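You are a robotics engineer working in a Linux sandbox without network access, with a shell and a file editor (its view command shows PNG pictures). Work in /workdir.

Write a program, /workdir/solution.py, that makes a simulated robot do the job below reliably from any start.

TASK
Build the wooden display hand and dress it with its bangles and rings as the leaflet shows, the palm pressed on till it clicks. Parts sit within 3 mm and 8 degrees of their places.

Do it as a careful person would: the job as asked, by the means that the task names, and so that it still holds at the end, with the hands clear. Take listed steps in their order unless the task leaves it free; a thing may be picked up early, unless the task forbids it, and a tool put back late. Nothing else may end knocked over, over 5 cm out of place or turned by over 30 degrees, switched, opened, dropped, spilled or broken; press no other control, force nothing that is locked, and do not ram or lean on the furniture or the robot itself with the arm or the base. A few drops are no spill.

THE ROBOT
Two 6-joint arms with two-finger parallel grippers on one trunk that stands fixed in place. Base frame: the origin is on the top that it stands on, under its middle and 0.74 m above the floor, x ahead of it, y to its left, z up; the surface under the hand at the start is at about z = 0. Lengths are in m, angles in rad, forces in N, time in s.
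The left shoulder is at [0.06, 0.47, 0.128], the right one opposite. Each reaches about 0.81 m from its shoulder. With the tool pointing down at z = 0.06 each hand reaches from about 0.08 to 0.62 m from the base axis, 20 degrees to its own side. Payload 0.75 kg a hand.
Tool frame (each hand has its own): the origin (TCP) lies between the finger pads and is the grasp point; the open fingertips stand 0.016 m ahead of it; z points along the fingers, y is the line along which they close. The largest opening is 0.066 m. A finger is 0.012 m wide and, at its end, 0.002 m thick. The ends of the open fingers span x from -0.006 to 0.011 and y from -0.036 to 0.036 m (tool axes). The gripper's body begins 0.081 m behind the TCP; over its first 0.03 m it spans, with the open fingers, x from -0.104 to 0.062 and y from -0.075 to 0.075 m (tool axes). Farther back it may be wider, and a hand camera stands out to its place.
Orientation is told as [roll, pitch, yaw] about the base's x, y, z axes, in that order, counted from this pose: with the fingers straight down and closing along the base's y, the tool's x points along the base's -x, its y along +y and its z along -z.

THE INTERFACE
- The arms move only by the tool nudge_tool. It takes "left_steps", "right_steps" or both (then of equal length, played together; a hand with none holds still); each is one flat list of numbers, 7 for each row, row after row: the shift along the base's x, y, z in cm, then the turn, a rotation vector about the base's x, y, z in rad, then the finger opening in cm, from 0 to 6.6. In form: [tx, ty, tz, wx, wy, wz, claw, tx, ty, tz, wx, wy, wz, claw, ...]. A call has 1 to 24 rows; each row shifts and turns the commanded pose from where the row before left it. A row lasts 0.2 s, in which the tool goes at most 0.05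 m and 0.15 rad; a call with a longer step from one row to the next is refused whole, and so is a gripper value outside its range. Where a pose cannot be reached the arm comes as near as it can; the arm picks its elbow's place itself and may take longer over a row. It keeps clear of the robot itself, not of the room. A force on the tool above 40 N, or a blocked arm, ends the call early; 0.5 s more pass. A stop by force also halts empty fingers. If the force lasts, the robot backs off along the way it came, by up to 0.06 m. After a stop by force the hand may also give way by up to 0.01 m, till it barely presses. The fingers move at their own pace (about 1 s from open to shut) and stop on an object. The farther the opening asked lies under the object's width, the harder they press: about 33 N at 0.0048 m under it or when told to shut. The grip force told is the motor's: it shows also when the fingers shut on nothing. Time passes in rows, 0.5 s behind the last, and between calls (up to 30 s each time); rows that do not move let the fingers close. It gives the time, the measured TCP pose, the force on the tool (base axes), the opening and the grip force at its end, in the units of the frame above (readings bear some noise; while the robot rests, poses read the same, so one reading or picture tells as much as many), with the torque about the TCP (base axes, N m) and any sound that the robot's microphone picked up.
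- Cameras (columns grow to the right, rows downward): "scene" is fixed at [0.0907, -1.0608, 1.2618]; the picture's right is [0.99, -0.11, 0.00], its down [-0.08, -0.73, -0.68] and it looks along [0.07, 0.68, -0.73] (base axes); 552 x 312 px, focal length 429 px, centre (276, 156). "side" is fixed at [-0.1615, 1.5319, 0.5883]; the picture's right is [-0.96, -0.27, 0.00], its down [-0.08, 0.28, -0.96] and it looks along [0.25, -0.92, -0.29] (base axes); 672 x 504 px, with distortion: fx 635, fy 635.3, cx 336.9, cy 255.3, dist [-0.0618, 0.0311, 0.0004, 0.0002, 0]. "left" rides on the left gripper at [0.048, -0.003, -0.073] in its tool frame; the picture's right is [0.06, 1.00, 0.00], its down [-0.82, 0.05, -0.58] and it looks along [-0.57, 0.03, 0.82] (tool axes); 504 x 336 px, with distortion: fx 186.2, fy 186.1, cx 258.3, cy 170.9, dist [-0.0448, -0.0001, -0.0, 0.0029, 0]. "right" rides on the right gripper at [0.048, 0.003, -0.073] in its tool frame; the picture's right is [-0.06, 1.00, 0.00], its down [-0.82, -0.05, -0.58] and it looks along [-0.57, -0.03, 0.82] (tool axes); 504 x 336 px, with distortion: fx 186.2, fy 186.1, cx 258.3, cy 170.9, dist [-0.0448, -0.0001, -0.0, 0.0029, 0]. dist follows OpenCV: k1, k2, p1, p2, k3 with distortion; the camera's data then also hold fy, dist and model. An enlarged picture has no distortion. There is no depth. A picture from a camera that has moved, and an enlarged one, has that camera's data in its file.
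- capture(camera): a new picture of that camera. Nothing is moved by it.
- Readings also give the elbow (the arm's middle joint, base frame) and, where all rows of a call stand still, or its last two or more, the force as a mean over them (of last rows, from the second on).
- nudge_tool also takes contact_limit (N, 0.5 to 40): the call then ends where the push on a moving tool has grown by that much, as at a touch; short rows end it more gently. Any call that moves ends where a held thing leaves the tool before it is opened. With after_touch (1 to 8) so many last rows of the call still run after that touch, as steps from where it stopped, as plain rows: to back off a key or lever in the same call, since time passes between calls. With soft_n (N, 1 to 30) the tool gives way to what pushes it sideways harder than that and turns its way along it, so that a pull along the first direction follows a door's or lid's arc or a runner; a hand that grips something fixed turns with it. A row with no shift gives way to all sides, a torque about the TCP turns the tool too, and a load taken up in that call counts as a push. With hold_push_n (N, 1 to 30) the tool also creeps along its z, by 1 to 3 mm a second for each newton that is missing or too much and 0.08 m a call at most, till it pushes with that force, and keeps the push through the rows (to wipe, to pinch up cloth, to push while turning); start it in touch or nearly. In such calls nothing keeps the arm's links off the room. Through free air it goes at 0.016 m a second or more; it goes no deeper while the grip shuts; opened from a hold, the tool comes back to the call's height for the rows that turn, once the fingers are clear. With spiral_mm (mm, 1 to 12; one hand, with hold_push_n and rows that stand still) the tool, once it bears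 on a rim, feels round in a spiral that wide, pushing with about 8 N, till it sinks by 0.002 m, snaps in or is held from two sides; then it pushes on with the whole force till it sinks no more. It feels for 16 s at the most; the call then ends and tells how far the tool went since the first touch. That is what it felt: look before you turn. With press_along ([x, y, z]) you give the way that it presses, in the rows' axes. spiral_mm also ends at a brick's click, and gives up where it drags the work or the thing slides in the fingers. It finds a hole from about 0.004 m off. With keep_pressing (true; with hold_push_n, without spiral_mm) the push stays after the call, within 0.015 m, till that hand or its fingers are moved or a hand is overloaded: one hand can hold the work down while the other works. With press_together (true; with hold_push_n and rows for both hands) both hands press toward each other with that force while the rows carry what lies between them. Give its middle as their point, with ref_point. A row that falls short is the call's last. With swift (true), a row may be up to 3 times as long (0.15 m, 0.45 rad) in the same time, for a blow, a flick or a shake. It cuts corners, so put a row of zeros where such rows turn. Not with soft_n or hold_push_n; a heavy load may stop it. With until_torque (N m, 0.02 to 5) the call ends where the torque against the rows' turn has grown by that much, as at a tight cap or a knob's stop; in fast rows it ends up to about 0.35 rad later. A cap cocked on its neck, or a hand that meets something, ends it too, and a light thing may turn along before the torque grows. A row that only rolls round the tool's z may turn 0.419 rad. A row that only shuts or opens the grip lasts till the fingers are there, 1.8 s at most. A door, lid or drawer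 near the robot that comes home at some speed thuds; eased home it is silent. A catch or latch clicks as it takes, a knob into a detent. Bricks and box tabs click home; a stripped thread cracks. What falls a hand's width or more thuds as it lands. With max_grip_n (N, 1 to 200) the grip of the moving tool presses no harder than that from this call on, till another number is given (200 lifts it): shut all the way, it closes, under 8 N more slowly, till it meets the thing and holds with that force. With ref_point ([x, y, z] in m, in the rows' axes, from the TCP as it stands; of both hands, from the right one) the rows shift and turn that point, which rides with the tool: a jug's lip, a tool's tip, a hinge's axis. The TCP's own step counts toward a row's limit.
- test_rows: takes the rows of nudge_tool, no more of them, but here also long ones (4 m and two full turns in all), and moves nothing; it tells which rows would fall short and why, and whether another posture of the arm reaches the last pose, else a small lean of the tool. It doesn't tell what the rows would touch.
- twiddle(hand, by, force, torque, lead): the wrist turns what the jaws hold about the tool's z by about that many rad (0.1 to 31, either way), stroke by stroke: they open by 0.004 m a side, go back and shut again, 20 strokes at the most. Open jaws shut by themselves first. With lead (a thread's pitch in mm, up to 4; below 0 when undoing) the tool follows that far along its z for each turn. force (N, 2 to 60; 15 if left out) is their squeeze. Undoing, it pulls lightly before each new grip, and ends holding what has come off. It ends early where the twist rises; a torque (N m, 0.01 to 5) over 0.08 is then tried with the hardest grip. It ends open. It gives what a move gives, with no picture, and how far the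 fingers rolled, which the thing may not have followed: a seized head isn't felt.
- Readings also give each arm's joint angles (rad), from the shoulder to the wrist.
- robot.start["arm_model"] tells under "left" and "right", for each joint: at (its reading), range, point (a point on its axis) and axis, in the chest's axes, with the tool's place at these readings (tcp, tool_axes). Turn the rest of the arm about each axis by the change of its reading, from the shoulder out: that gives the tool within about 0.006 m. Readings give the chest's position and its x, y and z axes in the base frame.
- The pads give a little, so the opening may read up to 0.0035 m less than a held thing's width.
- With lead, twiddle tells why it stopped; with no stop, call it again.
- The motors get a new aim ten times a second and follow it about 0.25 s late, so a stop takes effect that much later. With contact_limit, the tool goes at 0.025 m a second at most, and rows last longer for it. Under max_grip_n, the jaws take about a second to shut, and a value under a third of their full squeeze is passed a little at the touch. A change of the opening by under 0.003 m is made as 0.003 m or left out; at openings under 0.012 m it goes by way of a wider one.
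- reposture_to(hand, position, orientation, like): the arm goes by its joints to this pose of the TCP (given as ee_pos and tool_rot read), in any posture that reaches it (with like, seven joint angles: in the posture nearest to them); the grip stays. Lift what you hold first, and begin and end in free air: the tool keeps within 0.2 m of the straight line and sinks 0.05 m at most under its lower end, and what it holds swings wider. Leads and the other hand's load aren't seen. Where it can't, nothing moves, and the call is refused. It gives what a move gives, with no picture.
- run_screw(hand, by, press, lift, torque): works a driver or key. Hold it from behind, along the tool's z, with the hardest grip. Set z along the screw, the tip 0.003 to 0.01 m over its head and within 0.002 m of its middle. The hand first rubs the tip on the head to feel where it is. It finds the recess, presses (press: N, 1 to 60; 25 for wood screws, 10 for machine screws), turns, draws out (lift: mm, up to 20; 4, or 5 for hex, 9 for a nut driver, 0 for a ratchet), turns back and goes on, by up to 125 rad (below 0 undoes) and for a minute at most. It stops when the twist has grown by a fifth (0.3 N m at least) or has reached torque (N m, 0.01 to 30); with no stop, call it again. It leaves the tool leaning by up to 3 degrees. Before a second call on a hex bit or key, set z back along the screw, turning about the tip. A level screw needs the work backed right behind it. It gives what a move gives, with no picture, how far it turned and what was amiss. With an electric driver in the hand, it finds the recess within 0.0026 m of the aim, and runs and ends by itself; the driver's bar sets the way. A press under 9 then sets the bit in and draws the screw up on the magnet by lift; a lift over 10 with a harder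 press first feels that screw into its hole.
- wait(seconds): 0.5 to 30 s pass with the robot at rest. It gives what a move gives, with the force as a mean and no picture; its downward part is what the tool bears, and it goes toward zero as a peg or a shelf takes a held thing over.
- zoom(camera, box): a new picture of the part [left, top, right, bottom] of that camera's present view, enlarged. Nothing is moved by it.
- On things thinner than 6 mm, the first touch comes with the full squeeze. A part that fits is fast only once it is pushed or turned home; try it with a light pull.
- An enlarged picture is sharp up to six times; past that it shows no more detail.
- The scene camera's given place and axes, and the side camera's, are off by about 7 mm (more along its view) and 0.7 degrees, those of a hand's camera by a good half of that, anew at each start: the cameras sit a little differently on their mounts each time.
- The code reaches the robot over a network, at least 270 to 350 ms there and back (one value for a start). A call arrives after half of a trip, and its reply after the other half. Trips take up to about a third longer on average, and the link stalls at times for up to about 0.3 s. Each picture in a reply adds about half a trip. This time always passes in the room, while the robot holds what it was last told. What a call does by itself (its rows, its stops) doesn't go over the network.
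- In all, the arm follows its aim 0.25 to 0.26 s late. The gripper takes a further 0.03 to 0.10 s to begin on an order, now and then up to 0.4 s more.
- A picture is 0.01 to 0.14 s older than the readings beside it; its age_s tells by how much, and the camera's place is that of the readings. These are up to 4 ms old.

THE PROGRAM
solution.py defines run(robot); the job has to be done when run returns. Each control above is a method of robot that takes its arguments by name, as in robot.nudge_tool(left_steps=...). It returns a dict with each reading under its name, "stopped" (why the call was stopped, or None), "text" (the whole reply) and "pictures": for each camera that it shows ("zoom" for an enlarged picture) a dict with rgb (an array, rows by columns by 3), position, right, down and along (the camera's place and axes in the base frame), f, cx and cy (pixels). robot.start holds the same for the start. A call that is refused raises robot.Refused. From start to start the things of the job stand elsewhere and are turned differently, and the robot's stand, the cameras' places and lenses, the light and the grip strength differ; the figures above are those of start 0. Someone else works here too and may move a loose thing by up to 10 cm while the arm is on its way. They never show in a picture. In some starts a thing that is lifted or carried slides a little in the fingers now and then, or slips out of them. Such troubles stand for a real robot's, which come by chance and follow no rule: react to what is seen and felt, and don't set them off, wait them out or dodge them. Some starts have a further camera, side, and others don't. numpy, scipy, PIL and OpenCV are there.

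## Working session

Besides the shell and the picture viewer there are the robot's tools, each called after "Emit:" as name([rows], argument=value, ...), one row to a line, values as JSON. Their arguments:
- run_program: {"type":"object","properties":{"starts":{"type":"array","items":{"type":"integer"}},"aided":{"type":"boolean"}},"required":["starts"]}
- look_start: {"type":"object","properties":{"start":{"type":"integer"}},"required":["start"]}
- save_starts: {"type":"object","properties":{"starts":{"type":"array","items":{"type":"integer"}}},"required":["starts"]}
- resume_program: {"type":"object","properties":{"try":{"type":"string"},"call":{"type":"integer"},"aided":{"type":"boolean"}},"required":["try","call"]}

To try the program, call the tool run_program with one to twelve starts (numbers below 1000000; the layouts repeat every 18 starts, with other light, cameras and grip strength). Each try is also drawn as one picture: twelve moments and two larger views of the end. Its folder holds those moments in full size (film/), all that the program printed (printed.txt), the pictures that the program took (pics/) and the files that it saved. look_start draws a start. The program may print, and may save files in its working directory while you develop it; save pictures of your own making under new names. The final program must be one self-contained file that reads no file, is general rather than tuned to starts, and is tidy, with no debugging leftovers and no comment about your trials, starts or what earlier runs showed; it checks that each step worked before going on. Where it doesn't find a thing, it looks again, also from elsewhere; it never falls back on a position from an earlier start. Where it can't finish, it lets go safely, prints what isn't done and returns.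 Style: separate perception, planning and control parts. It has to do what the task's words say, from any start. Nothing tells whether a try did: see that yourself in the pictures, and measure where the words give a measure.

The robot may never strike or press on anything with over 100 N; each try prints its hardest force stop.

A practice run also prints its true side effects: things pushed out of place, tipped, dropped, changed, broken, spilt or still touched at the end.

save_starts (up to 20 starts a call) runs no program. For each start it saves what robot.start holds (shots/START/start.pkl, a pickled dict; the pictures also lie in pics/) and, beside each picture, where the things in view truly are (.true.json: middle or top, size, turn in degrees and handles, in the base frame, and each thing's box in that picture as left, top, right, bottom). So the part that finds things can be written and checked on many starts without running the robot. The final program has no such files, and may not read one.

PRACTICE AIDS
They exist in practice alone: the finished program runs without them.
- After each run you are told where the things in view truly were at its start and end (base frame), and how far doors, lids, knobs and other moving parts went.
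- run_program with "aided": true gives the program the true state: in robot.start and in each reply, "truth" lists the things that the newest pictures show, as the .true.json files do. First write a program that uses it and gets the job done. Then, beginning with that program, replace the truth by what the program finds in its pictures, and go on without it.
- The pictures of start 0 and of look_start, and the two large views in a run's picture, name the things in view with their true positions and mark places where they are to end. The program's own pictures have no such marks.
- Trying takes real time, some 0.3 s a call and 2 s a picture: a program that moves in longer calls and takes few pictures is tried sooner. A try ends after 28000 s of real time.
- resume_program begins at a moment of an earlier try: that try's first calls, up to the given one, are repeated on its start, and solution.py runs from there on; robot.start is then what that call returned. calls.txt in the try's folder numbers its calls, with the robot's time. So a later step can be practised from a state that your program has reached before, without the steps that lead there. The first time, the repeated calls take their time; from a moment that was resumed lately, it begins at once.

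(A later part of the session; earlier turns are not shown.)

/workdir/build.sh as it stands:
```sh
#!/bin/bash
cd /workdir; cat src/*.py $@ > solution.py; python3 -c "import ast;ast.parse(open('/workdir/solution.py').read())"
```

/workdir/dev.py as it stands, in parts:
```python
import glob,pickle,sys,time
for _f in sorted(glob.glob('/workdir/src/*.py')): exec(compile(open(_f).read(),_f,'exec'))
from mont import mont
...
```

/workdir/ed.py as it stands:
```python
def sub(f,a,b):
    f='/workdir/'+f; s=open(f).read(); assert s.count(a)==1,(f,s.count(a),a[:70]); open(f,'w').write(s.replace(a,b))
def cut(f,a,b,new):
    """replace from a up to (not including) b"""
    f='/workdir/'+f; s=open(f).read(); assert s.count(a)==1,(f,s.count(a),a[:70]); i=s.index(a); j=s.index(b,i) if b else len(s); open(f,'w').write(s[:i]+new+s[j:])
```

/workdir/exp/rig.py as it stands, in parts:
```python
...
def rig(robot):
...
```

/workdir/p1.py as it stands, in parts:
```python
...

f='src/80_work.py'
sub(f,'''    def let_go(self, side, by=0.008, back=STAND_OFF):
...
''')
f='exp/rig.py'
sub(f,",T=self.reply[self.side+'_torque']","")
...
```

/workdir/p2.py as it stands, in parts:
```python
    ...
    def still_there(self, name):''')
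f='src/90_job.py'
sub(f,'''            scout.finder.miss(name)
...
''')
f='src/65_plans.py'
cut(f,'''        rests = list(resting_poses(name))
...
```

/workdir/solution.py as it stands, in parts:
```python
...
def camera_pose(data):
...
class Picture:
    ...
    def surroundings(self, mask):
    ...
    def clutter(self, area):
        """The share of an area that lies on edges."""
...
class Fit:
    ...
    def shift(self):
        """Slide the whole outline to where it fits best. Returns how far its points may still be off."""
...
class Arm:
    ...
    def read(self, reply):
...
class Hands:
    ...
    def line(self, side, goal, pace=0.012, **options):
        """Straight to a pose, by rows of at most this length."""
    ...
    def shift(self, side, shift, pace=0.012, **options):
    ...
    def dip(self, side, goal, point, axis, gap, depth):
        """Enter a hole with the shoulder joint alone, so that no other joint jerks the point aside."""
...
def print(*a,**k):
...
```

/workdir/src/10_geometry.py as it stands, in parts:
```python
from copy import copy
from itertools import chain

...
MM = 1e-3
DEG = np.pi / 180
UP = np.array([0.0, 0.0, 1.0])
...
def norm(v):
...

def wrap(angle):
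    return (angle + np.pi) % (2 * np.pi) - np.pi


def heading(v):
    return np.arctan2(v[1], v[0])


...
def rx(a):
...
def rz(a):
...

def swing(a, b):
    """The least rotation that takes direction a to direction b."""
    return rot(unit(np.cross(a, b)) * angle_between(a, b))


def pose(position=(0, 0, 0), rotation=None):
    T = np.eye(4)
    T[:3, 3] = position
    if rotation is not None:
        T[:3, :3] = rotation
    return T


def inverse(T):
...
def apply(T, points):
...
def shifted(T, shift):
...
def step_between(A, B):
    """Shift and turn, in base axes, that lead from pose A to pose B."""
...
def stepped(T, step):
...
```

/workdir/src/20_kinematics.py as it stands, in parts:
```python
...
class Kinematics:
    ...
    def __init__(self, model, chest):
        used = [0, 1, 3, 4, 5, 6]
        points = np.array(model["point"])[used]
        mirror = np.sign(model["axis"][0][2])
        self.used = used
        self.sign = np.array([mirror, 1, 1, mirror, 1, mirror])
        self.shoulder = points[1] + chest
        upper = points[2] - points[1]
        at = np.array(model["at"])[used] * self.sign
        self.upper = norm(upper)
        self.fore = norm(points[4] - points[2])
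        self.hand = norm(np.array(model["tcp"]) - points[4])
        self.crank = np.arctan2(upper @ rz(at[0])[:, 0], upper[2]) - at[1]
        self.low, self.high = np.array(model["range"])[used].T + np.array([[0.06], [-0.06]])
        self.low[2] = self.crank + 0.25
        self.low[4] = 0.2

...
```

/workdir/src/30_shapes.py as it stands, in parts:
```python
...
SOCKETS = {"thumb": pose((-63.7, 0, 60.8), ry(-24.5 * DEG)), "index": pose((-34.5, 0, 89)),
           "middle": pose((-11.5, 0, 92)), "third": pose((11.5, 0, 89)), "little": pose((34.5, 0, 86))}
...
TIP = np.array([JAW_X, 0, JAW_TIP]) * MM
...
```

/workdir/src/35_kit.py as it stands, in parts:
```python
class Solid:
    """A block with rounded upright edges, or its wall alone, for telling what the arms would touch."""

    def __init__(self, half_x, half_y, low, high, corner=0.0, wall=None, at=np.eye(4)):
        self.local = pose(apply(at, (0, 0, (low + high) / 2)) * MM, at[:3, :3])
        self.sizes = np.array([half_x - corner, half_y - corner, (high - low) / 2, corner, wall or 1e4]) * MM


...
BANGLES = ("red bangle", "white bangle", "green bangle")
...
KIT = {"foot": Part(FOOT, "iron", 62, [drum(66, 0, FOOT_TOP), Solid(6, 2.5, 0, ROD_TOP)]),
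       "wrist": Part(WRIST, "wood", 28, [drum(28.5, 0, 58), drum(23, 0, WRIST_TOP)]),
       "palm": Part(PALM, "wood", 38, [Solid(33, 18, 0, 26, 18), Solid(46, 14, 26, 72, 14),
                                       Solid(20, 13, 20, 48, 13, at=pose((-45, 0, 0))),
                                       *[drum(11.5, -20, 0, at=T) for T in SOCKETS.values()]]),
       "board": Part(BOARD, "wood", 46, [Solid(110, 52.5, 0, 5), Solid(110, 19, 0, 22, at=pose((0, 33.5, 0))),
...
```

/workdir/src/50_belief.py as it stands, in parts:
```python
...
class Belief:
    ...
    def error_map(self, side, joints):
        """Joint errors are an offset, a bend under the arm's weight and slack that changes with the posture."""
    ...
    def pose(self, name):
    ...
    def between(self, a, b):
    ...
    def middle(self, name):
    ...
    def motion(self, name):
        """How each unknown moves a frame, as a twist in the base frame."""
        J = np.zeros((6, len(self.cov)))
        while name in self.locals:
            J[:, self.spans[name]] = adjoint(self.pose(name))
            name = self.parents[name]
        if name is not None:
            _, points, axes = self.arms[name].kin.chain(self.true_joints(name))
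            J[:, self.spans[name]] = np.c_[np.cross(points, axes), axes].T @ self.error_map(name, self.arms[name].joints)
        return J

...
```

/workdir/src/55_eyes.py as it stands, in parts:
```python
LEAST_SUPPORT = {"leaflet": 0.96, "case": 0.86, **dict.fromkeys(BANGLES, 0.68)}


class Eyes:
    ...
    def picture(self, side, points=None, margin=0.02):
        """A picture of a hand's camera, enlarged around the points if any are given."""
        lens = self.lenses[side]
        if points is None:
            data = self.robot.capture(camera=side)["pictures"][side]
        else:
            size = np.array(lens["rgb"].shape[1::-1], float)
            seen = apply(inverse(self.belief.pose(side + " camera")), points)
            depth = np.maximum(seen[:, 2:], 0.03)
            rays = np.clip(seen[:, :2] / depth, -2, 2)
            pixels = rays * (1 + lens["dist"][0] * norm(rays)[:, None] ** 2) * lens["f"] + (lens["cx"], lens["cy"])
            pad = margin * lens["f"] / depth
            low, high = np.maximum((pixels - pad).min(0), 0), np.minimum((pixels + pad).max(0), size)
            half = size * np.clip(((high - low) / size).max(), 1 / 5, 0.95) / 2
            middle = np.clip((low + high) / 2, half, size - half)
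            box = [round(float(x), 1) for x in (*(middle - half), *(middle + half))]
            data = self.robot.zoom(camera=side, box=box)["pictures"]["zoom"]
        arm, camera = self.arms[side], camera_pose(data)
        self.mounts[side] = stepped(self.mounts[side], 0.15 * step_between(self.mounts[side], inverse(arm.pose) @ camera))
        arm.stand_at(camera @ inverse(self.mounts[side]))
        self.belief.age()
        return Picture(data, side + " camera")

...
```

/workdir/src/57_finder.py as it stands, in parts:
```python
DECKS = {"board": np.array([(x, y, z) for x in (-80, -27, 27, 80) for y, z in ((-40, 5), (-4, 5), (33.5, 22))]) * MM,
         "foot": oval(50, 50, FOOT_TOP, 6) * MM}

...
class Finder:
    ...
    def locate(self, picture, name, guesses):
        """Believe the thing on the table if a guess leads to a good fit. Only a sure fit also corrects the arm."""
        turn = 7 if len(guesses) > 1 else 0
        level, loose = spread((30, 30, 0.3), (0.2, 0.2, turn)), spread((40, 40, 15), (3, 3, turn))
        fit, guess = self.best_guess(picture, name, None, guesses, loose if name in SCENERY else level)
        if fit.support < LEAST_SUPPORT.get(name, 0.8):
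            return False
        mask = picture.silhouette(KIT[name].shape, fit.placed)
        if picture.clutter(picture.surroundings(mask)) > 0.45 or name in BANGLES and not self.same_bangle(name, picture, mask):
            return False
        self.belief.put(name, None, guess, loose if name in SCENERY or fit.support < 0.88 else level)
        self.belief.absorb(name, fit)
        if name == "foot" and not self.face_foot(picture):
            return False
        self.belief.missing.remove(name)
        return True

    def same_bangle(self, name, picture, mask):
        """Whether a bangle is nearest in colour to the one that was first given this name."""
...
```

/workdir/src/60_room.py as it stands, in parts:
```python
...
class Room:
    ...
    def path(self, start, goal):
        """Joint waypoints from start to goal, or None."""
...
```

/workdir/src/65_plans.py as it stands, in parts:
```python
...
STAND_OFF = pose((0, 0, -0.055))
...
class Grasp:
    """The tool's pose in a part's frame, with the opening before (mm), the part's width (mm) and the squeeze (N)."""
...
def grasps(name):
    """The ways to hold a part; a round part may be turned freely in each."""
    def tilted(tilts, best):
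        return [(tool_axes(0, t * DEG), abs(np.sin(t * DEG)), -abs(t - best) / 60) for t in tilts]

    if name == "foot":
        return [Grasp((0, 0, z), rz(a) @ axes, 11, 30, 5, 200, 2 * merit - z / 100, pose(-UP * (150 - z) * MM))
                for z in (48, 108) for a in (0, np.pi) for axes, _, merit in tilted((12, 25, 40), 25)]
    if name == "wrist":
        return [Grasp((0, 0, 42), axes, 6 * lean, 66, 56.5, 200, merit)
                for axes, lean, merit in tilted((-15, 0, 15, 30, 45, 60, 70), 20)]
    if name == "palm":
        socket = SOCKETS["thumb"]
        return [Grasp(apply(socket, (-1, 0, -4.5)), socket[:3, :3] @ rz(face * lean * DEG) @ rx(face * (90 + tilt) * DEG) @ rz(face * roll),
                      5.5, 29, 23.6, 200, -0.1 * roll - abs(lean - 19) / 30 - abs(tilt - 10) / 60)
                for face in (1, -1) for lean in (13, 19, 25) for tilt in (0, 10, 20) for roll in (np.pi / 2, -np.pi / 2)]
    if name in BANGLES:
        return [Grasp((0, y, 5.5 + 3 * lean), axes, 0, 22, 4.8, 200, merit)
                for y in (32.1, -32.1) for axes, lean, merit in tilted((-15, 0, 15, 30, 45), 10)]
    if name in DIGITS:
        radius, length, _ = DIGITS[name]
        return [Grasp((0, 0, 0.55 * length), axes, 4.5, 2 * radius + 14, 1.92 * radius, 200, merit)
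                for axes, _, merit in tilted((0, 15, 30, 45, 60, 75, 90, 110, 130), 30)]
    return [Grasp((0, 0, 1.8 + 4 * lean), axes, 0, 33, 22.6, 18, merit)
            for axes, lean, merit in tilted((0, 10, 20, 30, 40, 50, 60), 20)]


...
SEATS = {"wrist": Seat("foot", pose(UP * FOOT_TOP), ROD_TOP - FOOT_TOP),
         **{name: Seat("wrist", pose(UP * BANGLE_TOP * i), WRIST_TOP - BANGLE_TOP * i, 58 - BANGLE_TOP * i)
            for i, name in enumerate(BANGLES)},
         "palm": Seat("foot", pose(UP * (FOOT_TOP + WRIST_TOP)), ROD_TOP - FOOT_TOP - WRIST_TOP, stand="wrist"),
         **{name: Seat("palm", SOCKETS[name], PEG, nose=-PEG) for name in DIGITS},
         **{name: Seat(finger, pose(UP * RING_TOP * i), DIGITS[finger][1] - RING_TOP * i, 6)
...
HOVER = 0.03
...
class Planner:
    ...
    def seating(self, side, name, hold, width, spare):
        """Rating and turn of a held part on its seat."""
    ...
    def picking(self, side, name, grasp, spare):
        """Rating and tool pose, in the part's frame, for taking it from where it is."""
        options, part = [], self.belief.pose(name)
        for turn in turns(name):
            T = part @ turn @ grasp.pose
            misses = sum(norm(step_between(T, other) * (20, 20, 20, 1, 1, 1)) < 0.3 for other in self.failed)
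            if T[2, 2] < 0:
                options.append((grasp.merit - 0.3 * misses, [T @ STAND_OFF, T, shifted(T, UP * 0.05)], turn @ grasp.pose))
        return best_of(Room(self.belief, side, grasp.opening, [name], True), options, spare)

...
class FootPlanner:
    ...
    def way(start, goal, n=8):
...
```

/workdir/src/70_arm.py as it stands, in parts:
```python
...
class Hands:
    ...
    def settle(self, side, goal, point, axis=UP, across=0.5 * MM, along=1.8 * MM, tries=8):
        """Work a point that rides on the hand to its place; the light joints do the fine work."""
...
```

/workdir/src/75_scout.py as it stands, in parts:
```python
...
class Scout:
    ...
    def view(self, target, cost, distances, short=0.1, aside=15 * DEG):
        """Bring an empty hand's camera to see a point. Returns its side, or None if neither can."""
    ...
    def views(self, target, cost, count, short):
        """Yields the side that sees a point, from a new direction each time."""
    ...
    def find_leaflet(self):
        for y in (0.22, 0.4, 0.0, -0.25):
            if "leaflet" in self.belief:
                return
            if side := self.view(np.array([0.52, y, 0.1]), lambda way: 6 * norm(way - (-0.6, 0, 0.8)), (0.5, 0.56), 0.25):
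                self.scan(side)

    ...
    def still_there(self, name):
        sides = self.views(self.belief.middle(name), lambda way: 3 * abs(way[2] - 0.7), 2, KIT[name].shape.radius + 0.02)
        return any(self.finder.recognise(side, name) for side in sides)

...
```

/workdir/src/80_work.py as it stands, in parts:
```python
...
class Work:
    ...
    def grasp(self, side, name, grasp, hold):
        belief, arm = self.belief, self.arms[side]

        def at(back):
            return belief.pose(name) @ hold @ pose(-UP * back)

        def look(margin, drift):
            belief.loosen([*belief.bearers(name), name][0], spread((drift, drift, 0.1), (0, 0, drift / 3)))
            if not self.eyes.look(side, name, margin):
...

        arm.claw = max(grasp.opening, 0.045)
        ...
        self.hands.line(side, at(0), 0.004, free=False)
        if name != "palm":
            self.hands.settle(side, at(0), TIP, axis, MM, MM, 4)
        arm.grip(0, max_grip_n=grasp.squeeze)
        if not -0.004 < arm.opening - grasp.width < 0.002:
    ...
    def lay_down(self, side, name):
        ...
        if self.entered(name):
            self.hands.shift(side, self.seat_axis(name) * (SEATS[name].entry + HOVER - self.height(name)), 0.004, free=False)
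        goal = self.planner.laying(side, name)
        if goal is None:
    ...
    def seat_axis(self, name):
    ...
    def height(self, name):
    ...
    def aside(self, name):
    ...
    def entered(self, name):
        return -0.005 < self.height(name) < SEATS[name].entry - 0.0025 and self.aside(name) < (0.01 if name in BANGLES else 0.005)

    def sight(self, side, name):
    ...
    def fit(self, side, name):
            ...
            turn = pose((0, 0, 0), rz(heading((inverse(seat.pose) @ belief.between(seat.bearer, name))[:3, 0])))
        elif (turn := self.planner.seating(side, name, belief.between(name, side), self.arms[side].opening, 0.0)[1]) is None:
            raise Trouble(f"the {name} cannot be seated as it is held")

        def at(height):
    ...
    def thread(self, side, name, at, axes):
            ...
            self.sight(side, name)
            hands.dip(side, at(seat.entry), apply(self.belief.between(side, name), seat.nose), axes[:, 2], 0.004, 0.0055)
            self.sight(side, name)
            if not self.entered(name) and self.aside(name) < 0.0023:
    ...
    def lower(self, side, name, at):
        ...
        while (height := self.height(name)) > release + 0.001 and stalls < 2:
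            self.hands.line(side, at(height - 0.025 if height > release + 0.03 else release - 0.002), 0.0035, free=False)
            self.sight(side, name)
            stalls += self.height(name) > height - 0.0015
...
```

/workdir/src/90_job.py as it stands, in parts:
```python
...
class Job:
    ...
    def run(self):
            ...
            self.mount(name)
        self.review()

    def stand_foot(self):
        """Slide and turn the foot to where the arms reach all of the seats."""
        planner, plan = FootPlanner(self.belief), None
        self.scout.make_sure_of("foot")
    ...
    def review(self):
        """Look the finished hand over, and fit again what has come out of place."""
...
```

View /workdir/tmp/m.png

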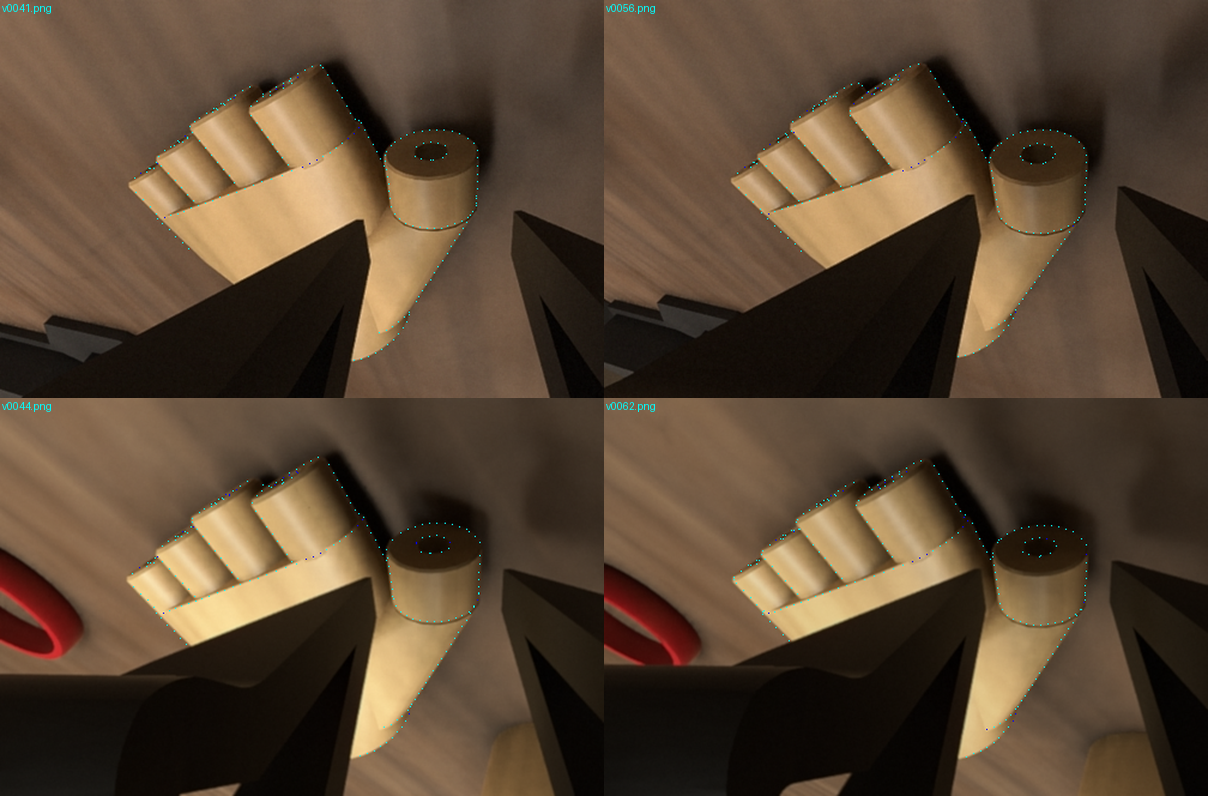

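```bash
cd /workdir && cat > tmp/p5.py <<'E'
import sys; sys.path.insert(0,'/workdir')
from ed import *
cut('src/65_plans.py','''        socket = SOCKETS["thumb"]
''','''    if name in BANGLES:
        return [Grasp''','''        neck, socket = apply(SOCKETS["thumb"], (-1, 0, -3.5)), SOCKETS["thumb"][:3, :3]
        return [Grasp(neck, socket @ rz(face * lean * DEG) @ rx(face * (90 + tilt) * DEG) @ rz(face * roll * DEG),
                      7.5, 29, 23.6, 200, -roll / 600 - abs(lean - 19) / 15 - abs(tilt - 10) / 30)
                for face, lean, tilt, roll in product((1, -1), (13, 19, 25), (0, 10, 20), (90, -90))]
''')
sub('src/10_geometry.py','from itertools import chain','from itertools import chain, product')
sub('src/80_work.py','''        if name != "palm":
            self.hands.settle(side, at(0), TIP, axis, MM, MM, 4)
''','''        slack = 3 * MM if name == "palm" else MM
        self.hands.settle(side, at(0), TIP, axis, slack, slack, 4)
''')
E
python3 tmp/p5.py; cat src/30_shapes.py src/40_pictures.py src/45_table.py; awk 'length>120{print FILENAME":"FNR": "length}' src/*.py; python3 -m pyflakes --version
```

```text
# ======================================================================================
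# Shapes of the kit and of the jaws, in mm
# ======================================================================================


def oval(half_x, half_y, z, sides=32, x=0.0):
    """Level ring: two half circles of radius half_y, joined by straight sides."""
    a = (np.arange(sides) + 0.5) * 2 * np.pi / sides
    r = half_y * (1 + (np.pi / sides) ** 2 / 6)
    return np.c_[x + r * np.cos(a) + (half_x - half_y) * np.sign(np.cos(a)), r * np.sin(a), np.full(sides, z)]


def lathe(profile, sides=24):
    return np.array([oval(r, r, z, sides) for r, z in profile])


def bar(sections):
    return np.array([[(x, y, z), (-x, y, z), (-x, -y, z), (x, -y, z)] for x, y, z in sections], float)


def block(half_x, half_y, low, high):
    return bar([(0, 0, low), (half_x, half_y, low), (half_x, half_y, high), (0, 0, high)])


class Shape:
    """A solid made of lofts; each loft is a stack of rings, from the underside outward and up."""

    def __init__(self, *lofts):
        quads, normals, ends, sides = [], [], [], []
        for rings in lofts:
            a = rings * MM
            b = np.roll(a, -1, 1)
            quad = np.stack([a[:-1], b[:-1], b[1:], a[1:]], 2)
            normal = unit(np.cross(quad[:, :, 2] - quad[:, :, 0], quad[:, :, 3] - quad[:, :, 1]))
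            quads.append(quad.reshape(-1, 4, 3))
            normals.append(normal.reshape(-1, 3))
            for p, q, m, n in ((a[1:-1], b[1:-1], normal[1:], normal[:-1]),
                               (a[1:], a[:-1], normal, np.roll(normal, 1, 1))):
                ends.append(np.stack([p, q], 2).reshape(-1, 2, 3))
                sides.append(np.stack([m, n], 2).reshape(-1, 2, 3))
        self.quads, self.normals = np.vstack(quads), np.vstack(normals)
        ends, sides = np.vstack(ends), np.vstack(sides)
        along = ends[:, 1] - ends[:, 0]
        convex = (np.cross(sides[:, 0], sides[:, 1]) * along).sum(1) > 1e-7
        self.ends, self.sides = ends[convex], sides[convex]
        self.sharp = (self.sides[:, 0] * self.sides[:, 1]).sum(1) < 0.55
        self.corners = np.unique(self.quads.reshape(-1, 3).round(6), axis=0)
        self.middle = (self.corners.min(0) + self.corners.max(0)) / 2
        self.radius = norm(self.corners - self.middle).max()

    def edges(self, eye, spacing):
        """Points on the silhouette and on sharp edges, their directions, and which are silhouette."""
        facing = (self.sides * (eye - self.ends.mean(1))[:, None]).sum(2) > 0
        rim = facing[:, 0] != facing[:, 1]
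        use = rim | (self.sharp & facing[:, 0])
        ends, rim = np.where(facing[use, :1, None], self.ends[use], self.ends[use, ::-1]), rim[use]
        length = norm(unit(ends[:, 1] - eye) - unit(ends[:, 0] - eye))
        total = np.cumsum(length)
        marks = np.arange(spacing / 2, length.sum(), spacing)
        k = np.searchsorted(total, marks)
        along = ends[k, 1] - ends[k, 0]
        return ends[k, 1] - along * ((total[k] - marks) / length[k])[:, None], unit(along), rim[k]

    def depth(self, placed, rays):
        """Depth at which rays (x/z, y/z) meet the shape, whose pose in the camera is given."""
        quads, normals = apply(placed, self.quads), self.normals @ placed[:3, :3].T
        offset = (quads.mean(1) * normals).sum(1)
        front = (offset < 0) & (quads[:, :, 2].min(1) > MM)
        flat = (quads[front, :, :2] / quads[front, :, 2:]).astype(np.float32)
        low, high = flat.min(1), flat.max(1)
        x, y = rays.astype(np.float32).T[:, :, None]
        i, j = np.nonzero((x >= low[:, 0]) & (x <= high[:, 0]) & (y >= low[:, 1]) & (y <= high[:, 1]))
        a = flat[j] - rays[i, None]
        b = np.roll(a, -1, 1)
        inside = (a[..., 0] * b[..., 1] - a[..., 1] * b[..., 0] <= 1e-12).all(1)
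        i, j = i[inside], np.nonzero(front)[0][j[inside]]
        depth = np.full(len(rays), np.inf)
        np.minimum.at(depth, i, np.abs(offset[j] / ((normals[j, :2] * rays[i]).sum(1) + normals[j, 2] - 1e-12)))
        return depth


PEG = 13
FOOT_TOP, ROD_TOP, WRIST_TOP, BANGLE_TOP, RING_TOP = 20, 120, 75.4, 15, 9
SOCKETS = {"thumb": pose((-63.7, 0, 60.8), ry(-24.5 * DEG)), "index": pose((-34.5, 0, 89)),
           "middle": pose((-11.5, 0, 92)), "third": pose((11.5, 0, 89)), "little": pose((34.5, 0, 86))}
DIGITS = {"thumb": (10, 50, [0.5]), "index": (7.9, 66, [0.41, 0.7]), "middle": (7.9, 80, [0.41, 0.7]),
          "third": (7.9, 66, [0.41, 0.7]), "little": (7, 50, [0.41, 0.7])}


def digit_shape(radius, length, joints):
    """A finger with its origin where the peg meets the body."""
    profile = [(0, -PEG), (3, -PEG), (4, 1 - PEG), (4, 0), (radius, 0)]
    for joint in joints:
        r, z = radius * (1 - 0.07 * joint), joint * length
        profile += [(r, z - 0.035 * length), (0.86 * r, z - 0.015 * length), (0.86 * r, z + 0.015 * length),
                    (r - 0.1, z + 0.035 * length)]
    profile += [(radius * r, length - radius * z) for r, z in
                ((0.91, 1.1), (0.83, 0.68), (0.65, 0.3), (0.35, 0), (0, 0))]
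    return Shape(lathe(profile, 16))


def palm_shape():
    body = np.array([oval(*s) for s in ((0, 0, 0), (20.8, 18.8, 0), (35.7, 16, 26), (45, 13, 50), (46.5, 12, 72),
                                        (0, 0, 72))])
    slot = bar([(0, 0, 3), (6.5, 3, 3), (6.5, 3, -0.05), (7.5, 4, -0.05)])
    neck = apply(SOCKETS["thumb"], lathe([(11.8, -15.5), (0, -15.5)], 32))
    ball = np.array([oval(0, 0, 8, x=-15), oval(13.4, 13.4, 8, x=-15), oval(20.2, 13, 31.6, x=-36), *neck])
    knuckles = []
    for name, T in SOCKETS.items():
        r, low = (11.8, -15.5) if name == "thumb" else (11, 72 - T[2, 3])
        knuckles.append(apply(T, lathe([(r, low), (r, -0.8), (r - 0.8, 0), (4.4, 0), (4.4, -14), (0, -14)])))
    return Shape(body, slot, ball, *knuckles)


FOOT = Shape(lathe([(0, 0), (66, 0), (66, FOOT_TOP - 1), (65, FOOT_TOP), (0, FOOT_TOP)], 64),
             bar([(6, 2.5, FOOT_TOP), (6, 2.5, ROD_TOP - 4.5), (4.5, 1, ROD_TOP), (0, 0, ROD_TOP)]),
             bar([(25.5, 8.3, 20.6), (25.5, 8.3, 20.9), (0, 0, 20.9)]) + (0, -50.2, 0))
WRIST = Shape(lathe([(7, 1), (7, 0), (28.5, 0), (28.5, 40), (27.5, 50), (25.5, 60), (21, WRIST_TOP),
                     (7, WRIST_TOP), (7, 1)], 40))
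BANGLE = Shape(lathe([(30.2, 1), (30.2, 0), (33.6, 0), (34.5, 4), (34.5, 11), (33.6, BANGLE_TOP),
                      (30.2, BANGLE_TOP), (30.2, 1)], 48))
RING = Shape(lathe([(8.9, 1), (8.9, 0), (11.3, 0), (11.3, RING_TOP), (8.9, RING_TOP), (8.9, 1)]))
PALM = palm_shape()
BOARD_HOLES = [(x, 33.5, 22) for x in (-86, -43, 0, 43, 86)]
BOARD_POSTS = [(x, -25.5, 18) for x in (-70, 0, 70)]
BOARD = Shape(block(110, 52.5, 0, 5), block(110, 19, 5, 22)[1:] + (0, 33.5, 0),
              *[lathe([(10.5, -13), (10.5, 0), (7.5, 0), (7.5, 6), (0, 6)]) + p for p in BOARD_POSTS])
LEAFLET_FACE = pose((0, -95, 0), rx(-27 * DEG))
LEAFLET = Shape(apply(LEAFLET_FACE, block(210, 1, 0, 297)))
CASE = Shape(block(80, 55, 35, 70))
DIGIT_SHAPES = {name: digit_shape(*size) for name, size in DIGITS.items()}
JAW_TIP, JAW_X = 16, 4.1
TIP = np.array([JAW_X, 0, JAW_TIP]) * MM


def jaw_section(back):
    """Least and greatest x, inner face and thickness of a jaw, this far behind its tip."""
    return (max(JAW_X - 5.2 - 0.4 * back, -28), JAW_X + 5.2 + 0.195 * back + max(back - 52, 0) * 0.4,
            0.1 * back - 0.1, min(1.3 + 0.37 * back, 19))


def jaws_shape(opening, backs):
    lofts = []
    for side in (1, -1):
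        rings = []
        for back in backs:
            low, high, inner, thick = jaw_section(back)
            middle = ((low + high) / 2, side * (opening / MM / 2 + inner + thick / 2), 0)
            rings.append(bar([((high - low) / 2, thick / 2, JAW_TIP - back)])[0] + middle)
        lofts.append(np.array(rings + [np.tile(rings[-1].mean(0), (4, 1))]))
    return Shape(*lofts)


GRIPPER_BODY = Shape(block(22, 76, -100, -76), block(32, 28, -220, -100) - (10, 0, 0),
                     block(38, 26, -138, -95) - (78, 0, 0), block(20, 12, -96, -74) + (40, 0, 0))


# ======================================================================================
# Perception: pictures and outlines
# ======================================================================================

CONTRAST = np.array([[0.33, 0.33, 0.33], [1.1, -1.1, 0], [0.55, 0.55, -1.1]], np.float32)


def disc(radius):
    return cv2.getStructuringElement(cv2.MORPH_ELLIPSE, (2 * radius + 1,) * 2)


def camera_pose(data):
    axes = np.c_[data["right"], data["down"], data["along"]]
    return pose(data["position"], Rotation.from_matrix(axes).as_matrix())


class Picture:
    """A picture without distortion."""

    def __init__(self, data, camera):
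        self.camera = camera
        self.f = data["f"]
        self.centre = np.array([data["cx"], data["cy"]]) - 0.5
        self.rgb = np.ascontiguousarray(data["rgb"])
        self.size = np.array(self.rgb.shape[1::-1])
        if "dist" in data:
            lens = [np.array([[self.f, 0, self.centre[0]], [0, fy, self.centre[1]], [0, 0, 1]])
                    for fy in (data["fy"], self.f)]
            self.rgb = cv2.undistort(self.rgb, lens[0], np.array(data["dist"], float), None, lens[1])
        self.tones = cv2.GaussianBlur(self.rgb.astype(np.float32), (0, 0), 0.7) @ CONTRAST.T
        self._ridges = None

    def project(self, points):
        return points[..., :2] / np.maximum(points[..., 2:], MM) * self.f + self.centre

    def rays(self, pixels):
        return (np.asarray(pixels) - self.centre) / self.f

    def holds(self, pixels, border=3):
        return ((pixels >= border) & (pixels <= self.size - 1 - border)).all(-1)

    def silhouette(self, shape, placed):
        mask = np.zeros(self.size[::-1], np.uint8)
        quads = apply(placed, shape.quads)
        for quad in self.project(quads[(quads[..., 2] > 0.005).all(1)]):
            cv2.fillConvexPoly(mask, np.round(quad).astype(np.int32), 1)
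        return mask

    def surroundings(self, mask):
        return cv2.dilate(mask, disc(12)) > cv2.dilate(mask, disc(4))

    def clutter(self, area):
        """The share of an area that lies on edges."""
        gx, gy = (cv2.Sobel(self.tones[..., 0], -1, a, 1 - a, scale=0.25) for a in (1, 0))
        return np.mean((np.hypot(gx, gy) / (self.tones[..., 0] + 60))[area] > 0.06)

    def across(self, image, pixels, normals, offsets):
        """Image values along short lines through the pixels."""
        grid = (pixels[:, None] + normals[:, None] * np.asarray(offsets)[None, :, None]).astype(np.float32)
        return cv2.remap(image, grid[..., 0], grid[..., 1], cv2.INTER_LINEAR, borderMode=cv2.BORDER_REPLICATE)

    def steps(self, pixels, normals, reach, keep=4):
        """Offsets and strengths of the strongest colour steps along each normal."""
        offsets = np.arange(-reach - 2, reach + 3.0)
        along = normals[:, ::-1] * (1.2, -1.2)
        tones = sum(self.across(self.tones, pixels + k * along, normals, offsets) for k in (-1, 0, 1)) / 3
        slope = norm(tones[:, 2:] - tones[:, :-2])
        left, mid, right = slope[:, :-2], slope[:, 1:-1], slope[:, 2:]
        strength = np.where((mid > left) & (mid >= right), mid / (tones[:, 2:-2, 0] + 60), 0)
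        where = offsets[2:-2] + np.clip((right - left) / np.maximum(4 * mid - 2 * left - 2 * right, 1e-6), -0.5, 0.5)
        best = np.argsort(-strength, 1)[:, :keep]
        return np.take_along_axis(where, best, 1), np.take_along_axis(strength, best, 1)

    def ridges(self):
        """For eight directions, how clearly an edge runs across that direction at each pixel."""
        if self._ridges is None:
            gx, gy = (cv2.Sobel(self.tones, -1, a, 1 - a, scale=0.25) / (self.tones[..., :1] + 60) for a in (1, 0))
            xx, xy, yy = (gx * gx).sum(2), (gx * gy).sum(2), (gy * gy).sum(2)
            power = xx + yy + 1e-9
            clear = np.minimum(np.sqrt(power) / 0.16, 1)
            self._ridges = []
            for a in np.arange(8, dtype=np.float32) * np.float32(np.pi / 4):
                ridge = clear * np.maximum(((xx - yy) * np.cos(a) + 2 * xy * np.sin(a)) / power, 0) ** 2
                self._ridges.append(cv2.GaussianBlur(ridge, (0, 0), 1.2) - 0.6 * cv2.blur(ridge, (15, 15)))
        return self._ridges

    def match(self, pixels, normals, reach):
        """How well an outline fits at each shift within reach."""
        kinds = np.round(np.arctan2(normals[:, 1], normals[:, 0]) / (np.pi / 8)).astype(int) % 8
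        ridges = [np.pad(ridge, reach) for ridge in self.ridges()]
        score = np.zeros((2 * reach + 1,) * 2, np.float32)
        for (x, y), kind in zip(np.round(pixels).astype(int), kinds):
            score += ridges[kind][y:y + 2 * reach + 1, x:x + 2 * reach + 1]
        return score / max(len(pixels), 1)


class Outline:
    """The edges of a shape that a picture should show, given all that may hide them."""

    def __init__(self, picture, shape, placed, others=(), spacing=4.0):
        self.picture = picture
        self.points, self.along, rim = shape.edges(inverse(placed)[:3, 3], spacing / picture.f)
        seen, pixels, normals = self.at(placed)
        beside = picture.rays(pixels + 0.4 * normals)
        show = shape.depth(placed, beside) > seen[:, 2] - 1.5 * MM
        whole = max(show.sum(), 1)
        show &= picture.holds(pixels) & (seen[:, 2] > 0.02)
        for other, where in others:
            middle = apply(where, other.middle)
            near = show & (norm(np.cross(unit(seen), middle)) < other.radius)
            if near.any():
                show[near] = other.depth(where, beside[near]) > seen[near, 2] - 1.5 * MM
        self.points, self.along, self.rim = self.points[show], self.along[show], rim[show]
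        self.share = show.sum() / whole

    def __len__(self):
        return len(self.points)

    def at(self, placed):
        """The points in the camera's frame, their pixels and their outward normals."""
        seen, along = apply(placed, self.points), self.along @ placed[:3, :3].T
        tangent = unit(along[:, :2] * seen[:, 2:] - seen[:, :2] * along[:, 2:])
        return seen, self.picture.project(seen), tangent[:, ::-1] * (-1, 1)

    def slopes(self, placed, seen, normals):
        """Pixels moved along the normals by a twist of the shape in its own frame."""
        g = np.c_[normals, -(normals * seen[:, :2]).sum(1) / seen[:, 2]] * (self.picture.f / seen[:, 2:])
        g = g @ placed[:3, :3]
        return np.c_[g, np.cross(self.points, g)]


class Fit:
    """A shape laid on a picture's edges, starting from an expected pose and its covariance."""

    def __init__(self, picture, shape, expected, cov, others=()):
        self.picture, self.shape, self.others = picture, shape, others
        self.expected, self.cov = expected, cov + np.eye(6) * 1e-10
        self.twist, self.placed = np.zeros(6), expected
        self.support = self.share = self.surprise = 0.0
        self.score = -np.inf
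        self.scale = picture.f / max(apply(expected, shape.middle)[2], 0.03)
        self.spacing = float(np.clip(shape.radius * self.scale / 22, 1.5, 6))
        if self.trace():
            self.descend(self.shift())

    def descend(self, off):
        """Close in on the edges; while that fails, begin again with a longer search."""
        start, reaches = copy(self), (60, 36, 22, 13, 8, 4, 3)
        for first in (8, 13, 22, 60):
            if self.support > 0.93 or first > max(4 * off, 8):
                break
            trial = copy(start)
            if all(trial.refine(reach) for reach in reaches if reach <= first) and trial.judge() > self.score:
                vars(self).update(vars(trial))

    def trace(self):
        self.outline = Outline(self.picture, self.shape, self.placed, self.others, self.spacing)
        self.share = self.outline.share
        return len(self.outline) >= 12

    def solve(self, slopes, offsets, weights, blur):
        """One Gauss-Newton step. Neighbouring points err alike, and all edges may lie a little wide."""
        weights = weights * min(1, 25 / len(weights)) / (blur ** 2 + (0.12 * MM * self.scale) ** 2)
        weighted = slopes * weights[:, None]
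        wide, total = weighted.sum(0), weights.sum() + 1 / 0.35 ** 2
        self.information = weighted.T @ slopes - np.outer(wide, wide) / total
        pull = weighted.T @ offsets - wide * (weights @ offsets) / total
        twist = self.cov @ np.linalg.solve(np.eye(6) + self.information @ self.cov,
                                           pull + self.information @ self.twist)
        self.pull = pull - self.information @ (twist - self.twist)
        self.twist, self.placed = twist, self.expected @ twist_pose(twist)

    def shift(self):
        """Slide the whole outline to where it fits best. Returns how far its points may still be off."""
        seen, pixels, normals = self.outline.at(self.placed)
        slopes = self.outline.slopes(self.placed, seen, normals)
        sway = np.array([self.outline.slopes(self.placed, seen, np.tile(axis, (len(seen), 1))).mean(0)
                         for axis in np.eye(2)])
        spread = sway @ self.cov @ sway.T + np.eye(2)
        reach = int(min(4 * np.sqrt(spread.diagonal().max()) + 2, 90))
        grid = np.stack(np.meshgrid(*[np.arange(-reach, reach + 1)] * 2), -1)
        left = self.cov - self.cov @ sway.T @ np.linalg.solve(spread, sway @ self.cov)
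        off = np.percentile(np.sqrt(np.abs((slopes @ left * slopes).sum(1))), 90)
        score = cv2.GaussianBlur(self.picture.match(pixels, normals, reach), (0, 0), 1 + reach / 40)
        score *= 1 / (1 + 0.04 * (grid @ np.linalg.inv(spread) * grid).sum(-1))
        self.solve(slopes, normals @ grid.reshape(-1, 2)[score.argmax()], np.ones(len(seen)), 3.0)
        return off

    def refine(self, reach):
        if not self.trace():
            return False
        _, start, normals = self.outline.at(self.placed)
        offsets, strength = self.picture.steps(start, normals, reach)
        for width in np.geomspace(reach / 1.5, reach / 3.5, 4):
            seen, pixels, _ = self.outline.at(self.placed)
            gaps = offsets - ((pixels - start) * normals).sum(1)[:, None]
            odds = np.minimum(strength / 0.15, 1) ** 2 * np.exp(-0.5 * (gaps / width) ** 2)
            self.weights = odds.sum(1) / (odds.sum(1) + 0.12)
            self.solve(self.outline.slopes(self.placed, seen, normals),
                       (odds * gaps).sum(1) / (odds.sum(1) + 1e-12), self.weights, width / 2)
        return True

    def judge(self):
        """Support is the share of the silhouette that lies on edges; surprise is in standard deviations.

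        The score is the length of outline, in pixels, that lies on edges, less the length that does not.
        """
        rim, found = self.outline.rim, self.weights > 0.4
        self.score = float((2 * self.weights - 0.9).sum() * self.spacing)
        self.support = float(max(found[rim].mean(), found.mean())) if rim.any() else 0.0
        self.surprise = float(np.sqrt(self.twist @ np.linalg.solve(self.cov, self.twist)))
        return self.score


# ======================================================================================
# Perception: colours on the table
# ======================================================================================

TABLE_LOW, TABLE_HIGH = np.array([-0.14, -0.62]), np.array([0.72, 0.62])
LOOKS = {"wood": lambda light, red, yellow: (yellow + 0.3 * np.maximum(light, 0) > 0.1) & (abs(red + 0.02) < 0.23),
         "resin": lambda light, red, yellow: ((red > 0.15) | (red < -0.25) & (yellow > 0)
                                              | (light > 0.1) & (light - red - 2 * yellow > 0.3) & (yellow < 0.05)),
         "iron": lambda light, red, yellow: red + yellow + 0.3 * light < -0.2,
         "metal": lambda light, red, yellow: (abs(yellow) > 0.12) | (red + yellow < -0.12) | (light > 0.25),
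         "card": lambda light, red, yellow: light > 0.25}


def tints(rgb, table):
    """Lightness, redness and yellowness of colours, compared with the table's."""
    r, g, b = np.moveaxis(np.log((rgb / np.maximum(table, 1) + 0.1) / 1.1), -1, 0)
    return (r + g + b) / 3, r - g, g - b


def tint(picture, mask):
    """The colour of a patch, compared with what lies around it."""
    return tints(picture.rgb[mask > 0].mean(0), np.median(picture.rgb[picture.surroundings(mask)], 0))


class TableView:
    """A wide picture laid on the table top. Pixels are open where they show the top or something unknown."""

    def __init__(self, picture, camera):
        self.picture, self.eye, self.view = picture, camera[:3, 3], inverse(camera)
        rays = picture.rays(np.stack(np.meshgrid(*map(np.arange, picture.size)), -1))
        self.rays = rays @ camera[:3, :2].T + camera[:3, 2]
        self.depth = self.eye[2] / np.maximum(-self.rays[..., 2], 0.01)
        ground = self.eye[:2] + self.rays[..., :2] * self.depth[..., None]
        self.open = ((ground > TABLE_LOW) & (ground < TABLE_HIGH)).all(-1) & (unit(self.rays)[..., 2] < -0.45)
        self.open &= picture.rgb.any(-1)
        self.smooth = cv2.GaussianBlur(picture.rgb.astype(np.float32), (0, 0), 0.7)

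    def cover(self, shape, placed, border):
        """Close the pixels of a shape, whose pose in the camera is given."""
        self.open &= cv2.dilate(self.picture.silhouette(shape, placed), disc(border)) == 0

    def cover_balls(self, balls):
        sights = unit(self.rays).astype(np.float32)
        for *middle, radius in balls - (*self.eye, 0):
            self.open &= sights @ np.float32(middle) < np.sqrt(max(np.dot(middle, middle) - radius ** 2, 0))

    def shows(self, points):
        """Which points lie well inside the open pixels."""
        pixels = self.picture.project(apply(self.view, points))
        inner = cv2.distanceTransform(np.pad(self.open, 1).astype(np.uint8), cv2.DIST_L2, 5)[1:-1, 1:-1] > 14
        x, y = np.clip(pixels, 0, self.picture.size - 1).astype(int).T
        return inner[y, x]

    def spots(self, part, height):
        """Points at this height where a patch has about the part's colour and girth, the likeliest first."""
        if self.open.sum() < 2000:
            return []
        mask = LOOKS[part.material](*tints(self.smooth, np.median(self.smooth[self.open], 0))) & self.open
        mask = cv2.morphologyEx(mask.astype(np.uint8), cv2.MORPH_CLOSE, disc(1 + int(part.girth / 0.018)))
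        for contour in cv2.findContours(mask, cv2.RETR_EXTERNAL, cv2.CHAIN_APPROX_SIMPLE)[0]:
            cv2.fillPoly(mask, [cv2.convexHull(contour) if part.shape in (BANGLE, RING) else contour], 1)
        inside = cv2.distanceTransform(np.pad(mask, 1), cv2.DIST_L2, 5)[1:-1, 1:-1]
        girth = inside * self.depth * (1 - height / self.eye[2]) / self.picture.f / part.girth
        count, labels, _, middles = cv2.connectedComponentsWithStats((girth > 0.55).astype(np.uint8))
        spots = []
        for k in range(1, count):
            x, y = np.round(middles[k]).astype(int)
            misfit = abs(np.log(girth[labels == k].max()))
            if misfit < 0.5 and self.rays[y, x, 2] < 0:
                spots.append((misfit, self.eye + self.rays[y, x] * (height - self.eye[2]) / self.rays[y, x, 2]))
        return [spot for _, spot in sorted(spots, key=lambda spot: spot[0])[:3]]


src/50_belief.py:133: 121
src/55_eyes.py:35: 122
src/57_finder.py:72: 127
src/65_plans.py:132: 122
src/75_scout.py:80: 122
src/75_scout.py:126: 121
src/80_work.py:90: 125
src/80_work.py:109: 130
src/80_work.py:138: 125
src/80_work.py:164: 121
src/80_work.py:175: 121
python3.13: No module named pyflakes
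```

```bash
cd /workdir && cat > tmp/p6.py <<'E'
import sys,glob; sys.path.insert(0,'/workdir')
from ed import *
bar='# '+'='*86+'\n'
sub('src/50_belief.py','''            J[:, self.spans[name]] = np.c_[np.cross(points, axes), axes].T @ self.error_map(name, self.arms[name].joints)
''','''            screws = np.c_[np.cross(points, axes), axes].T
            J[:, self.spans[name]] = screws @ self.error_map(name, self.arms[name].joints)
''')
sub('src/55_eyes.py','''        arm, camera = self.arms[side], camera_pose(data)
        self.mounts[side] = stepped(self.mounts[side], 0.15 * step_between(self.mounts[side], inverse(arm.pose) @ camera))
''','''        arm, camera, mount = self.arms[side], camera_pose(data), self.mounts[side]
        self.mounts[side] = stepped(mount, 0.15 * step_between(mount, inverse(arm.pose) @ camera))
''')
sub('src/57_finder.py','''        if picture.clutter(picture.surroundings(mask)) > 0.45 or name in BANGLES and not self.same_bangle(name, picture, mask):
            return False
''','''        if picture.clutter(picture.surroundings(mask)) > 0.45:
            return False
        if name in BANGLES and not self.same_bangle(name, picture, mask):
            return False
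''')
sub('src/65_plans.py','''                options.append((grasp.merit - 0.3 * misses, [T @ STAND_OFF, T, shifted(T, UP * 0.05)], turn @ grasp.pose))
''','''                poses = [T @ STAND_OFF, T, shifted(T, UP * 0.05)]
                options.append((grasp.merit - 0.3 * misses, poses, turn @ grasp.pose))
''')
sub('src/75_scout.py','''            if side := self.view(np.array([0.52, y, 0.1]), lambda way: 6 * norm(way - (-0.6, 0, 0.8)), (0.5, 0.56), 0.25):
''','''            target = np.array([0.52, y, 0.1])
            if side := self.view(target, lambda way: 6 * norm(way - (-0.6, 0, 0.8)), (0.5, 0.56), 0.25):
''')
sub('src/75_scout.py','''        sides = self.views(self.belief.middle(name), lambda way: 3 * abs(way[2] - 0.7), 2, KIT[name].shape.radius + 0.02)
''','''        short = KIT[name].shape.radius + 0.02
        sides = self.views(self.belief.middle(name), lambda way: 3 * abs(way[2] - 0.7), 2, short)
''')
sub('src/80_work.py','''            self.hands.shift(side, self.seat_axis(name) * (SEATS[name].entry + HOVER - self.height(name)), 0.004, free=False)
''','''            rise = SEATS[name].entry + HOVER - self.height(name)
            self.hands.shift(side, self.seat_axis(name) * rise, 0.004, free=False)
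''')
sub('src/80_work.py','''        return -0.005 < self.height(name) < SEATS[name].entry - 0.0025 and self.aside(name) < (0.01 if name in BANGLES else 0.005)
''','''        play = 0.01 if name in BANGLES else 0.005
        return -0.005 < self.height(name) < SEATS[name].entry - 0.0025 and self.aside(name) < play
''')
sub('src/80_work.py','''        elif (turn := self.planner.seating(side, name, belief.between(name, side), self.arms[side].opening, 0.0)[1]) is None:
''','''        else:
            _, turn = self.planner.seating(side, name, belief.between(name, side), self.arms[side].opening, 0.0)
        if turn is None:
''')
sub('src/80_work.py','''            hands.dip(side, at(seat.entry), apply(self.belief.between(side, name), seat.nose), axes[:, 2], 0.004, 0.0055)
''','''            nose = apply(self.belief.between(side, name), seat.nose)
            hands.dip(side, at(seat.entry), nose, axes[:, 2], 0.004, 0.0055)
''')
sub('src/80_work.py','''            self.hands.line(side, at(height - 0.025 if height > release + 0.03 else release - 0.002), 0.0035, free=False)
''','''            goal = at(height - 0.025 if height > release + 0.03 else release - 0.002)
            self.hands.line(side, goal, 0.0035, free=False)
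''')
cut('src/10_geometry.py','def swing(a, b):','def pose(position','')
sub('src/20_kinematics.py','''        self.used = used
        self.sign = np.array([mirror, 1, 1, mirror, 1, mirror])
''','')
sub('src/20_kinematics.py','[used] * self.sign','[used] * (mirror, 1, 1, mirror, 1, mirror)')
sub('src/10_geometry.py','from copy import copy\n','''"""Builds the wooden display hand and dresses it with its bangles and rings, in the leaflet's order.

Perception lays the parts' known shapes on the pictures of the two hand cameras and keeps one belief about the
parts' poses and the arms' errors. Planning picks the hand, the grasp, the path and the view. Control carries
each part to its seat with one hand while the other hand's camera watches, and checks it there.
"""

from copy import copy
''')
sub('src/35_kit.py','class Solid:',bar+'# The things on the table\n'+bar+'\n\nclass Solid:')
sub('src/55_eyes.py','LEAST_SUPPORT = {',bar+'# Perception: following the known things\n'+bar+'\nLEAST_SUPPORT = {')
sub('src/57_finder.py','DECKS = {',bar+'# Perception: finding things\n'+bar+'\nDECKS = {')
sub('src/90_job.py','''        self.review()

    def stand_foot''','''        self.review()
        if not self.clicked:
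            print("The palm sits down on the wrist after several presses, but its click was not heard.")

    def stand_foot''')
fs=sorted(glob.glob('/workdir/src/*.py'))
for f in fs:
    s=open(f).read().strip('\n'); open(f,'w').write(s+('\n' if f==fs[-1] else '\n\n\n'))
E
python3 tmp/p6.py; awk 'length>120{print FILENAME":"FNR": "length}' src/*.py; ./build.sh; python3 - <<'E'
import ast,re,collections
s=open('/workdir/solution.py').read(); t=ast.parse(s)
words=collections.Counter(re.findall(r'\w+',s))
for n in ast.walk(t):
    if isinstance(n,(ast.FunctionDef,ast.ClassDef)) and words[n.name]<2: print('unused',n.name)
    if isinstance(n,ast.FunctionDef):
        used={x.id for x in ast.walk(n) if isinstance(x,ast.Name) and isinstance(x.ctx,ast.Load)}
        for v in {x.id for x in ast.walk(n) if isinstance(x,ast.Name) and isinstance(x.ctx,ast.Store)}|{a.arg for a in n.args.args}:
            if v not in used and v not in('_','self'): print('unused local',n.name,v)
loads={x.attr for x in ast.walk(t) if isinstance(x,ast.Attribute) and isinstance(x.ctx,ast.Load)}|{x.id for x in ast.walk(t) if isinstance(x,ast.Name) and isinstance(x.ctx,ast.Load)}
print({x.attr for x in ast.walk(t) if isinstance(x,ast.Attribute) and isinstance(x.ctx,ast.Store)}-loads)
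print({n.name for n in ast.walk(t) if isinstance(n,ast.FunctionDef)}-loads)
print({x.id for x in ast.walk(t) if isinstance(x,ast.Name) and isinstance(x.ctx,ast.Store)}-loads)
E
```

```text
unused wrap
unused __len__
unused __contains__
set()
{'wrap', '__len__', '__contains__', '__init__'}
{'_'}
```

```bash
cd /workdir && python3 - <<'E'
from ed import *
cut('src/10_geometry.py','def wrap(angle):','def heading(v)','')
s=open('exp/rig.py').read(); open('exp/rig.py','w').write('def wrap(a): return (a+np.pi)%(2*np.pi)-np.pi\n'+s)
E
./build.sh; grep -n "open(\|pickle\|imwrite" solution.py; wc solution.py; cp -r src bak/src031
```

```text
  2395  13746 118138 solution.py
```

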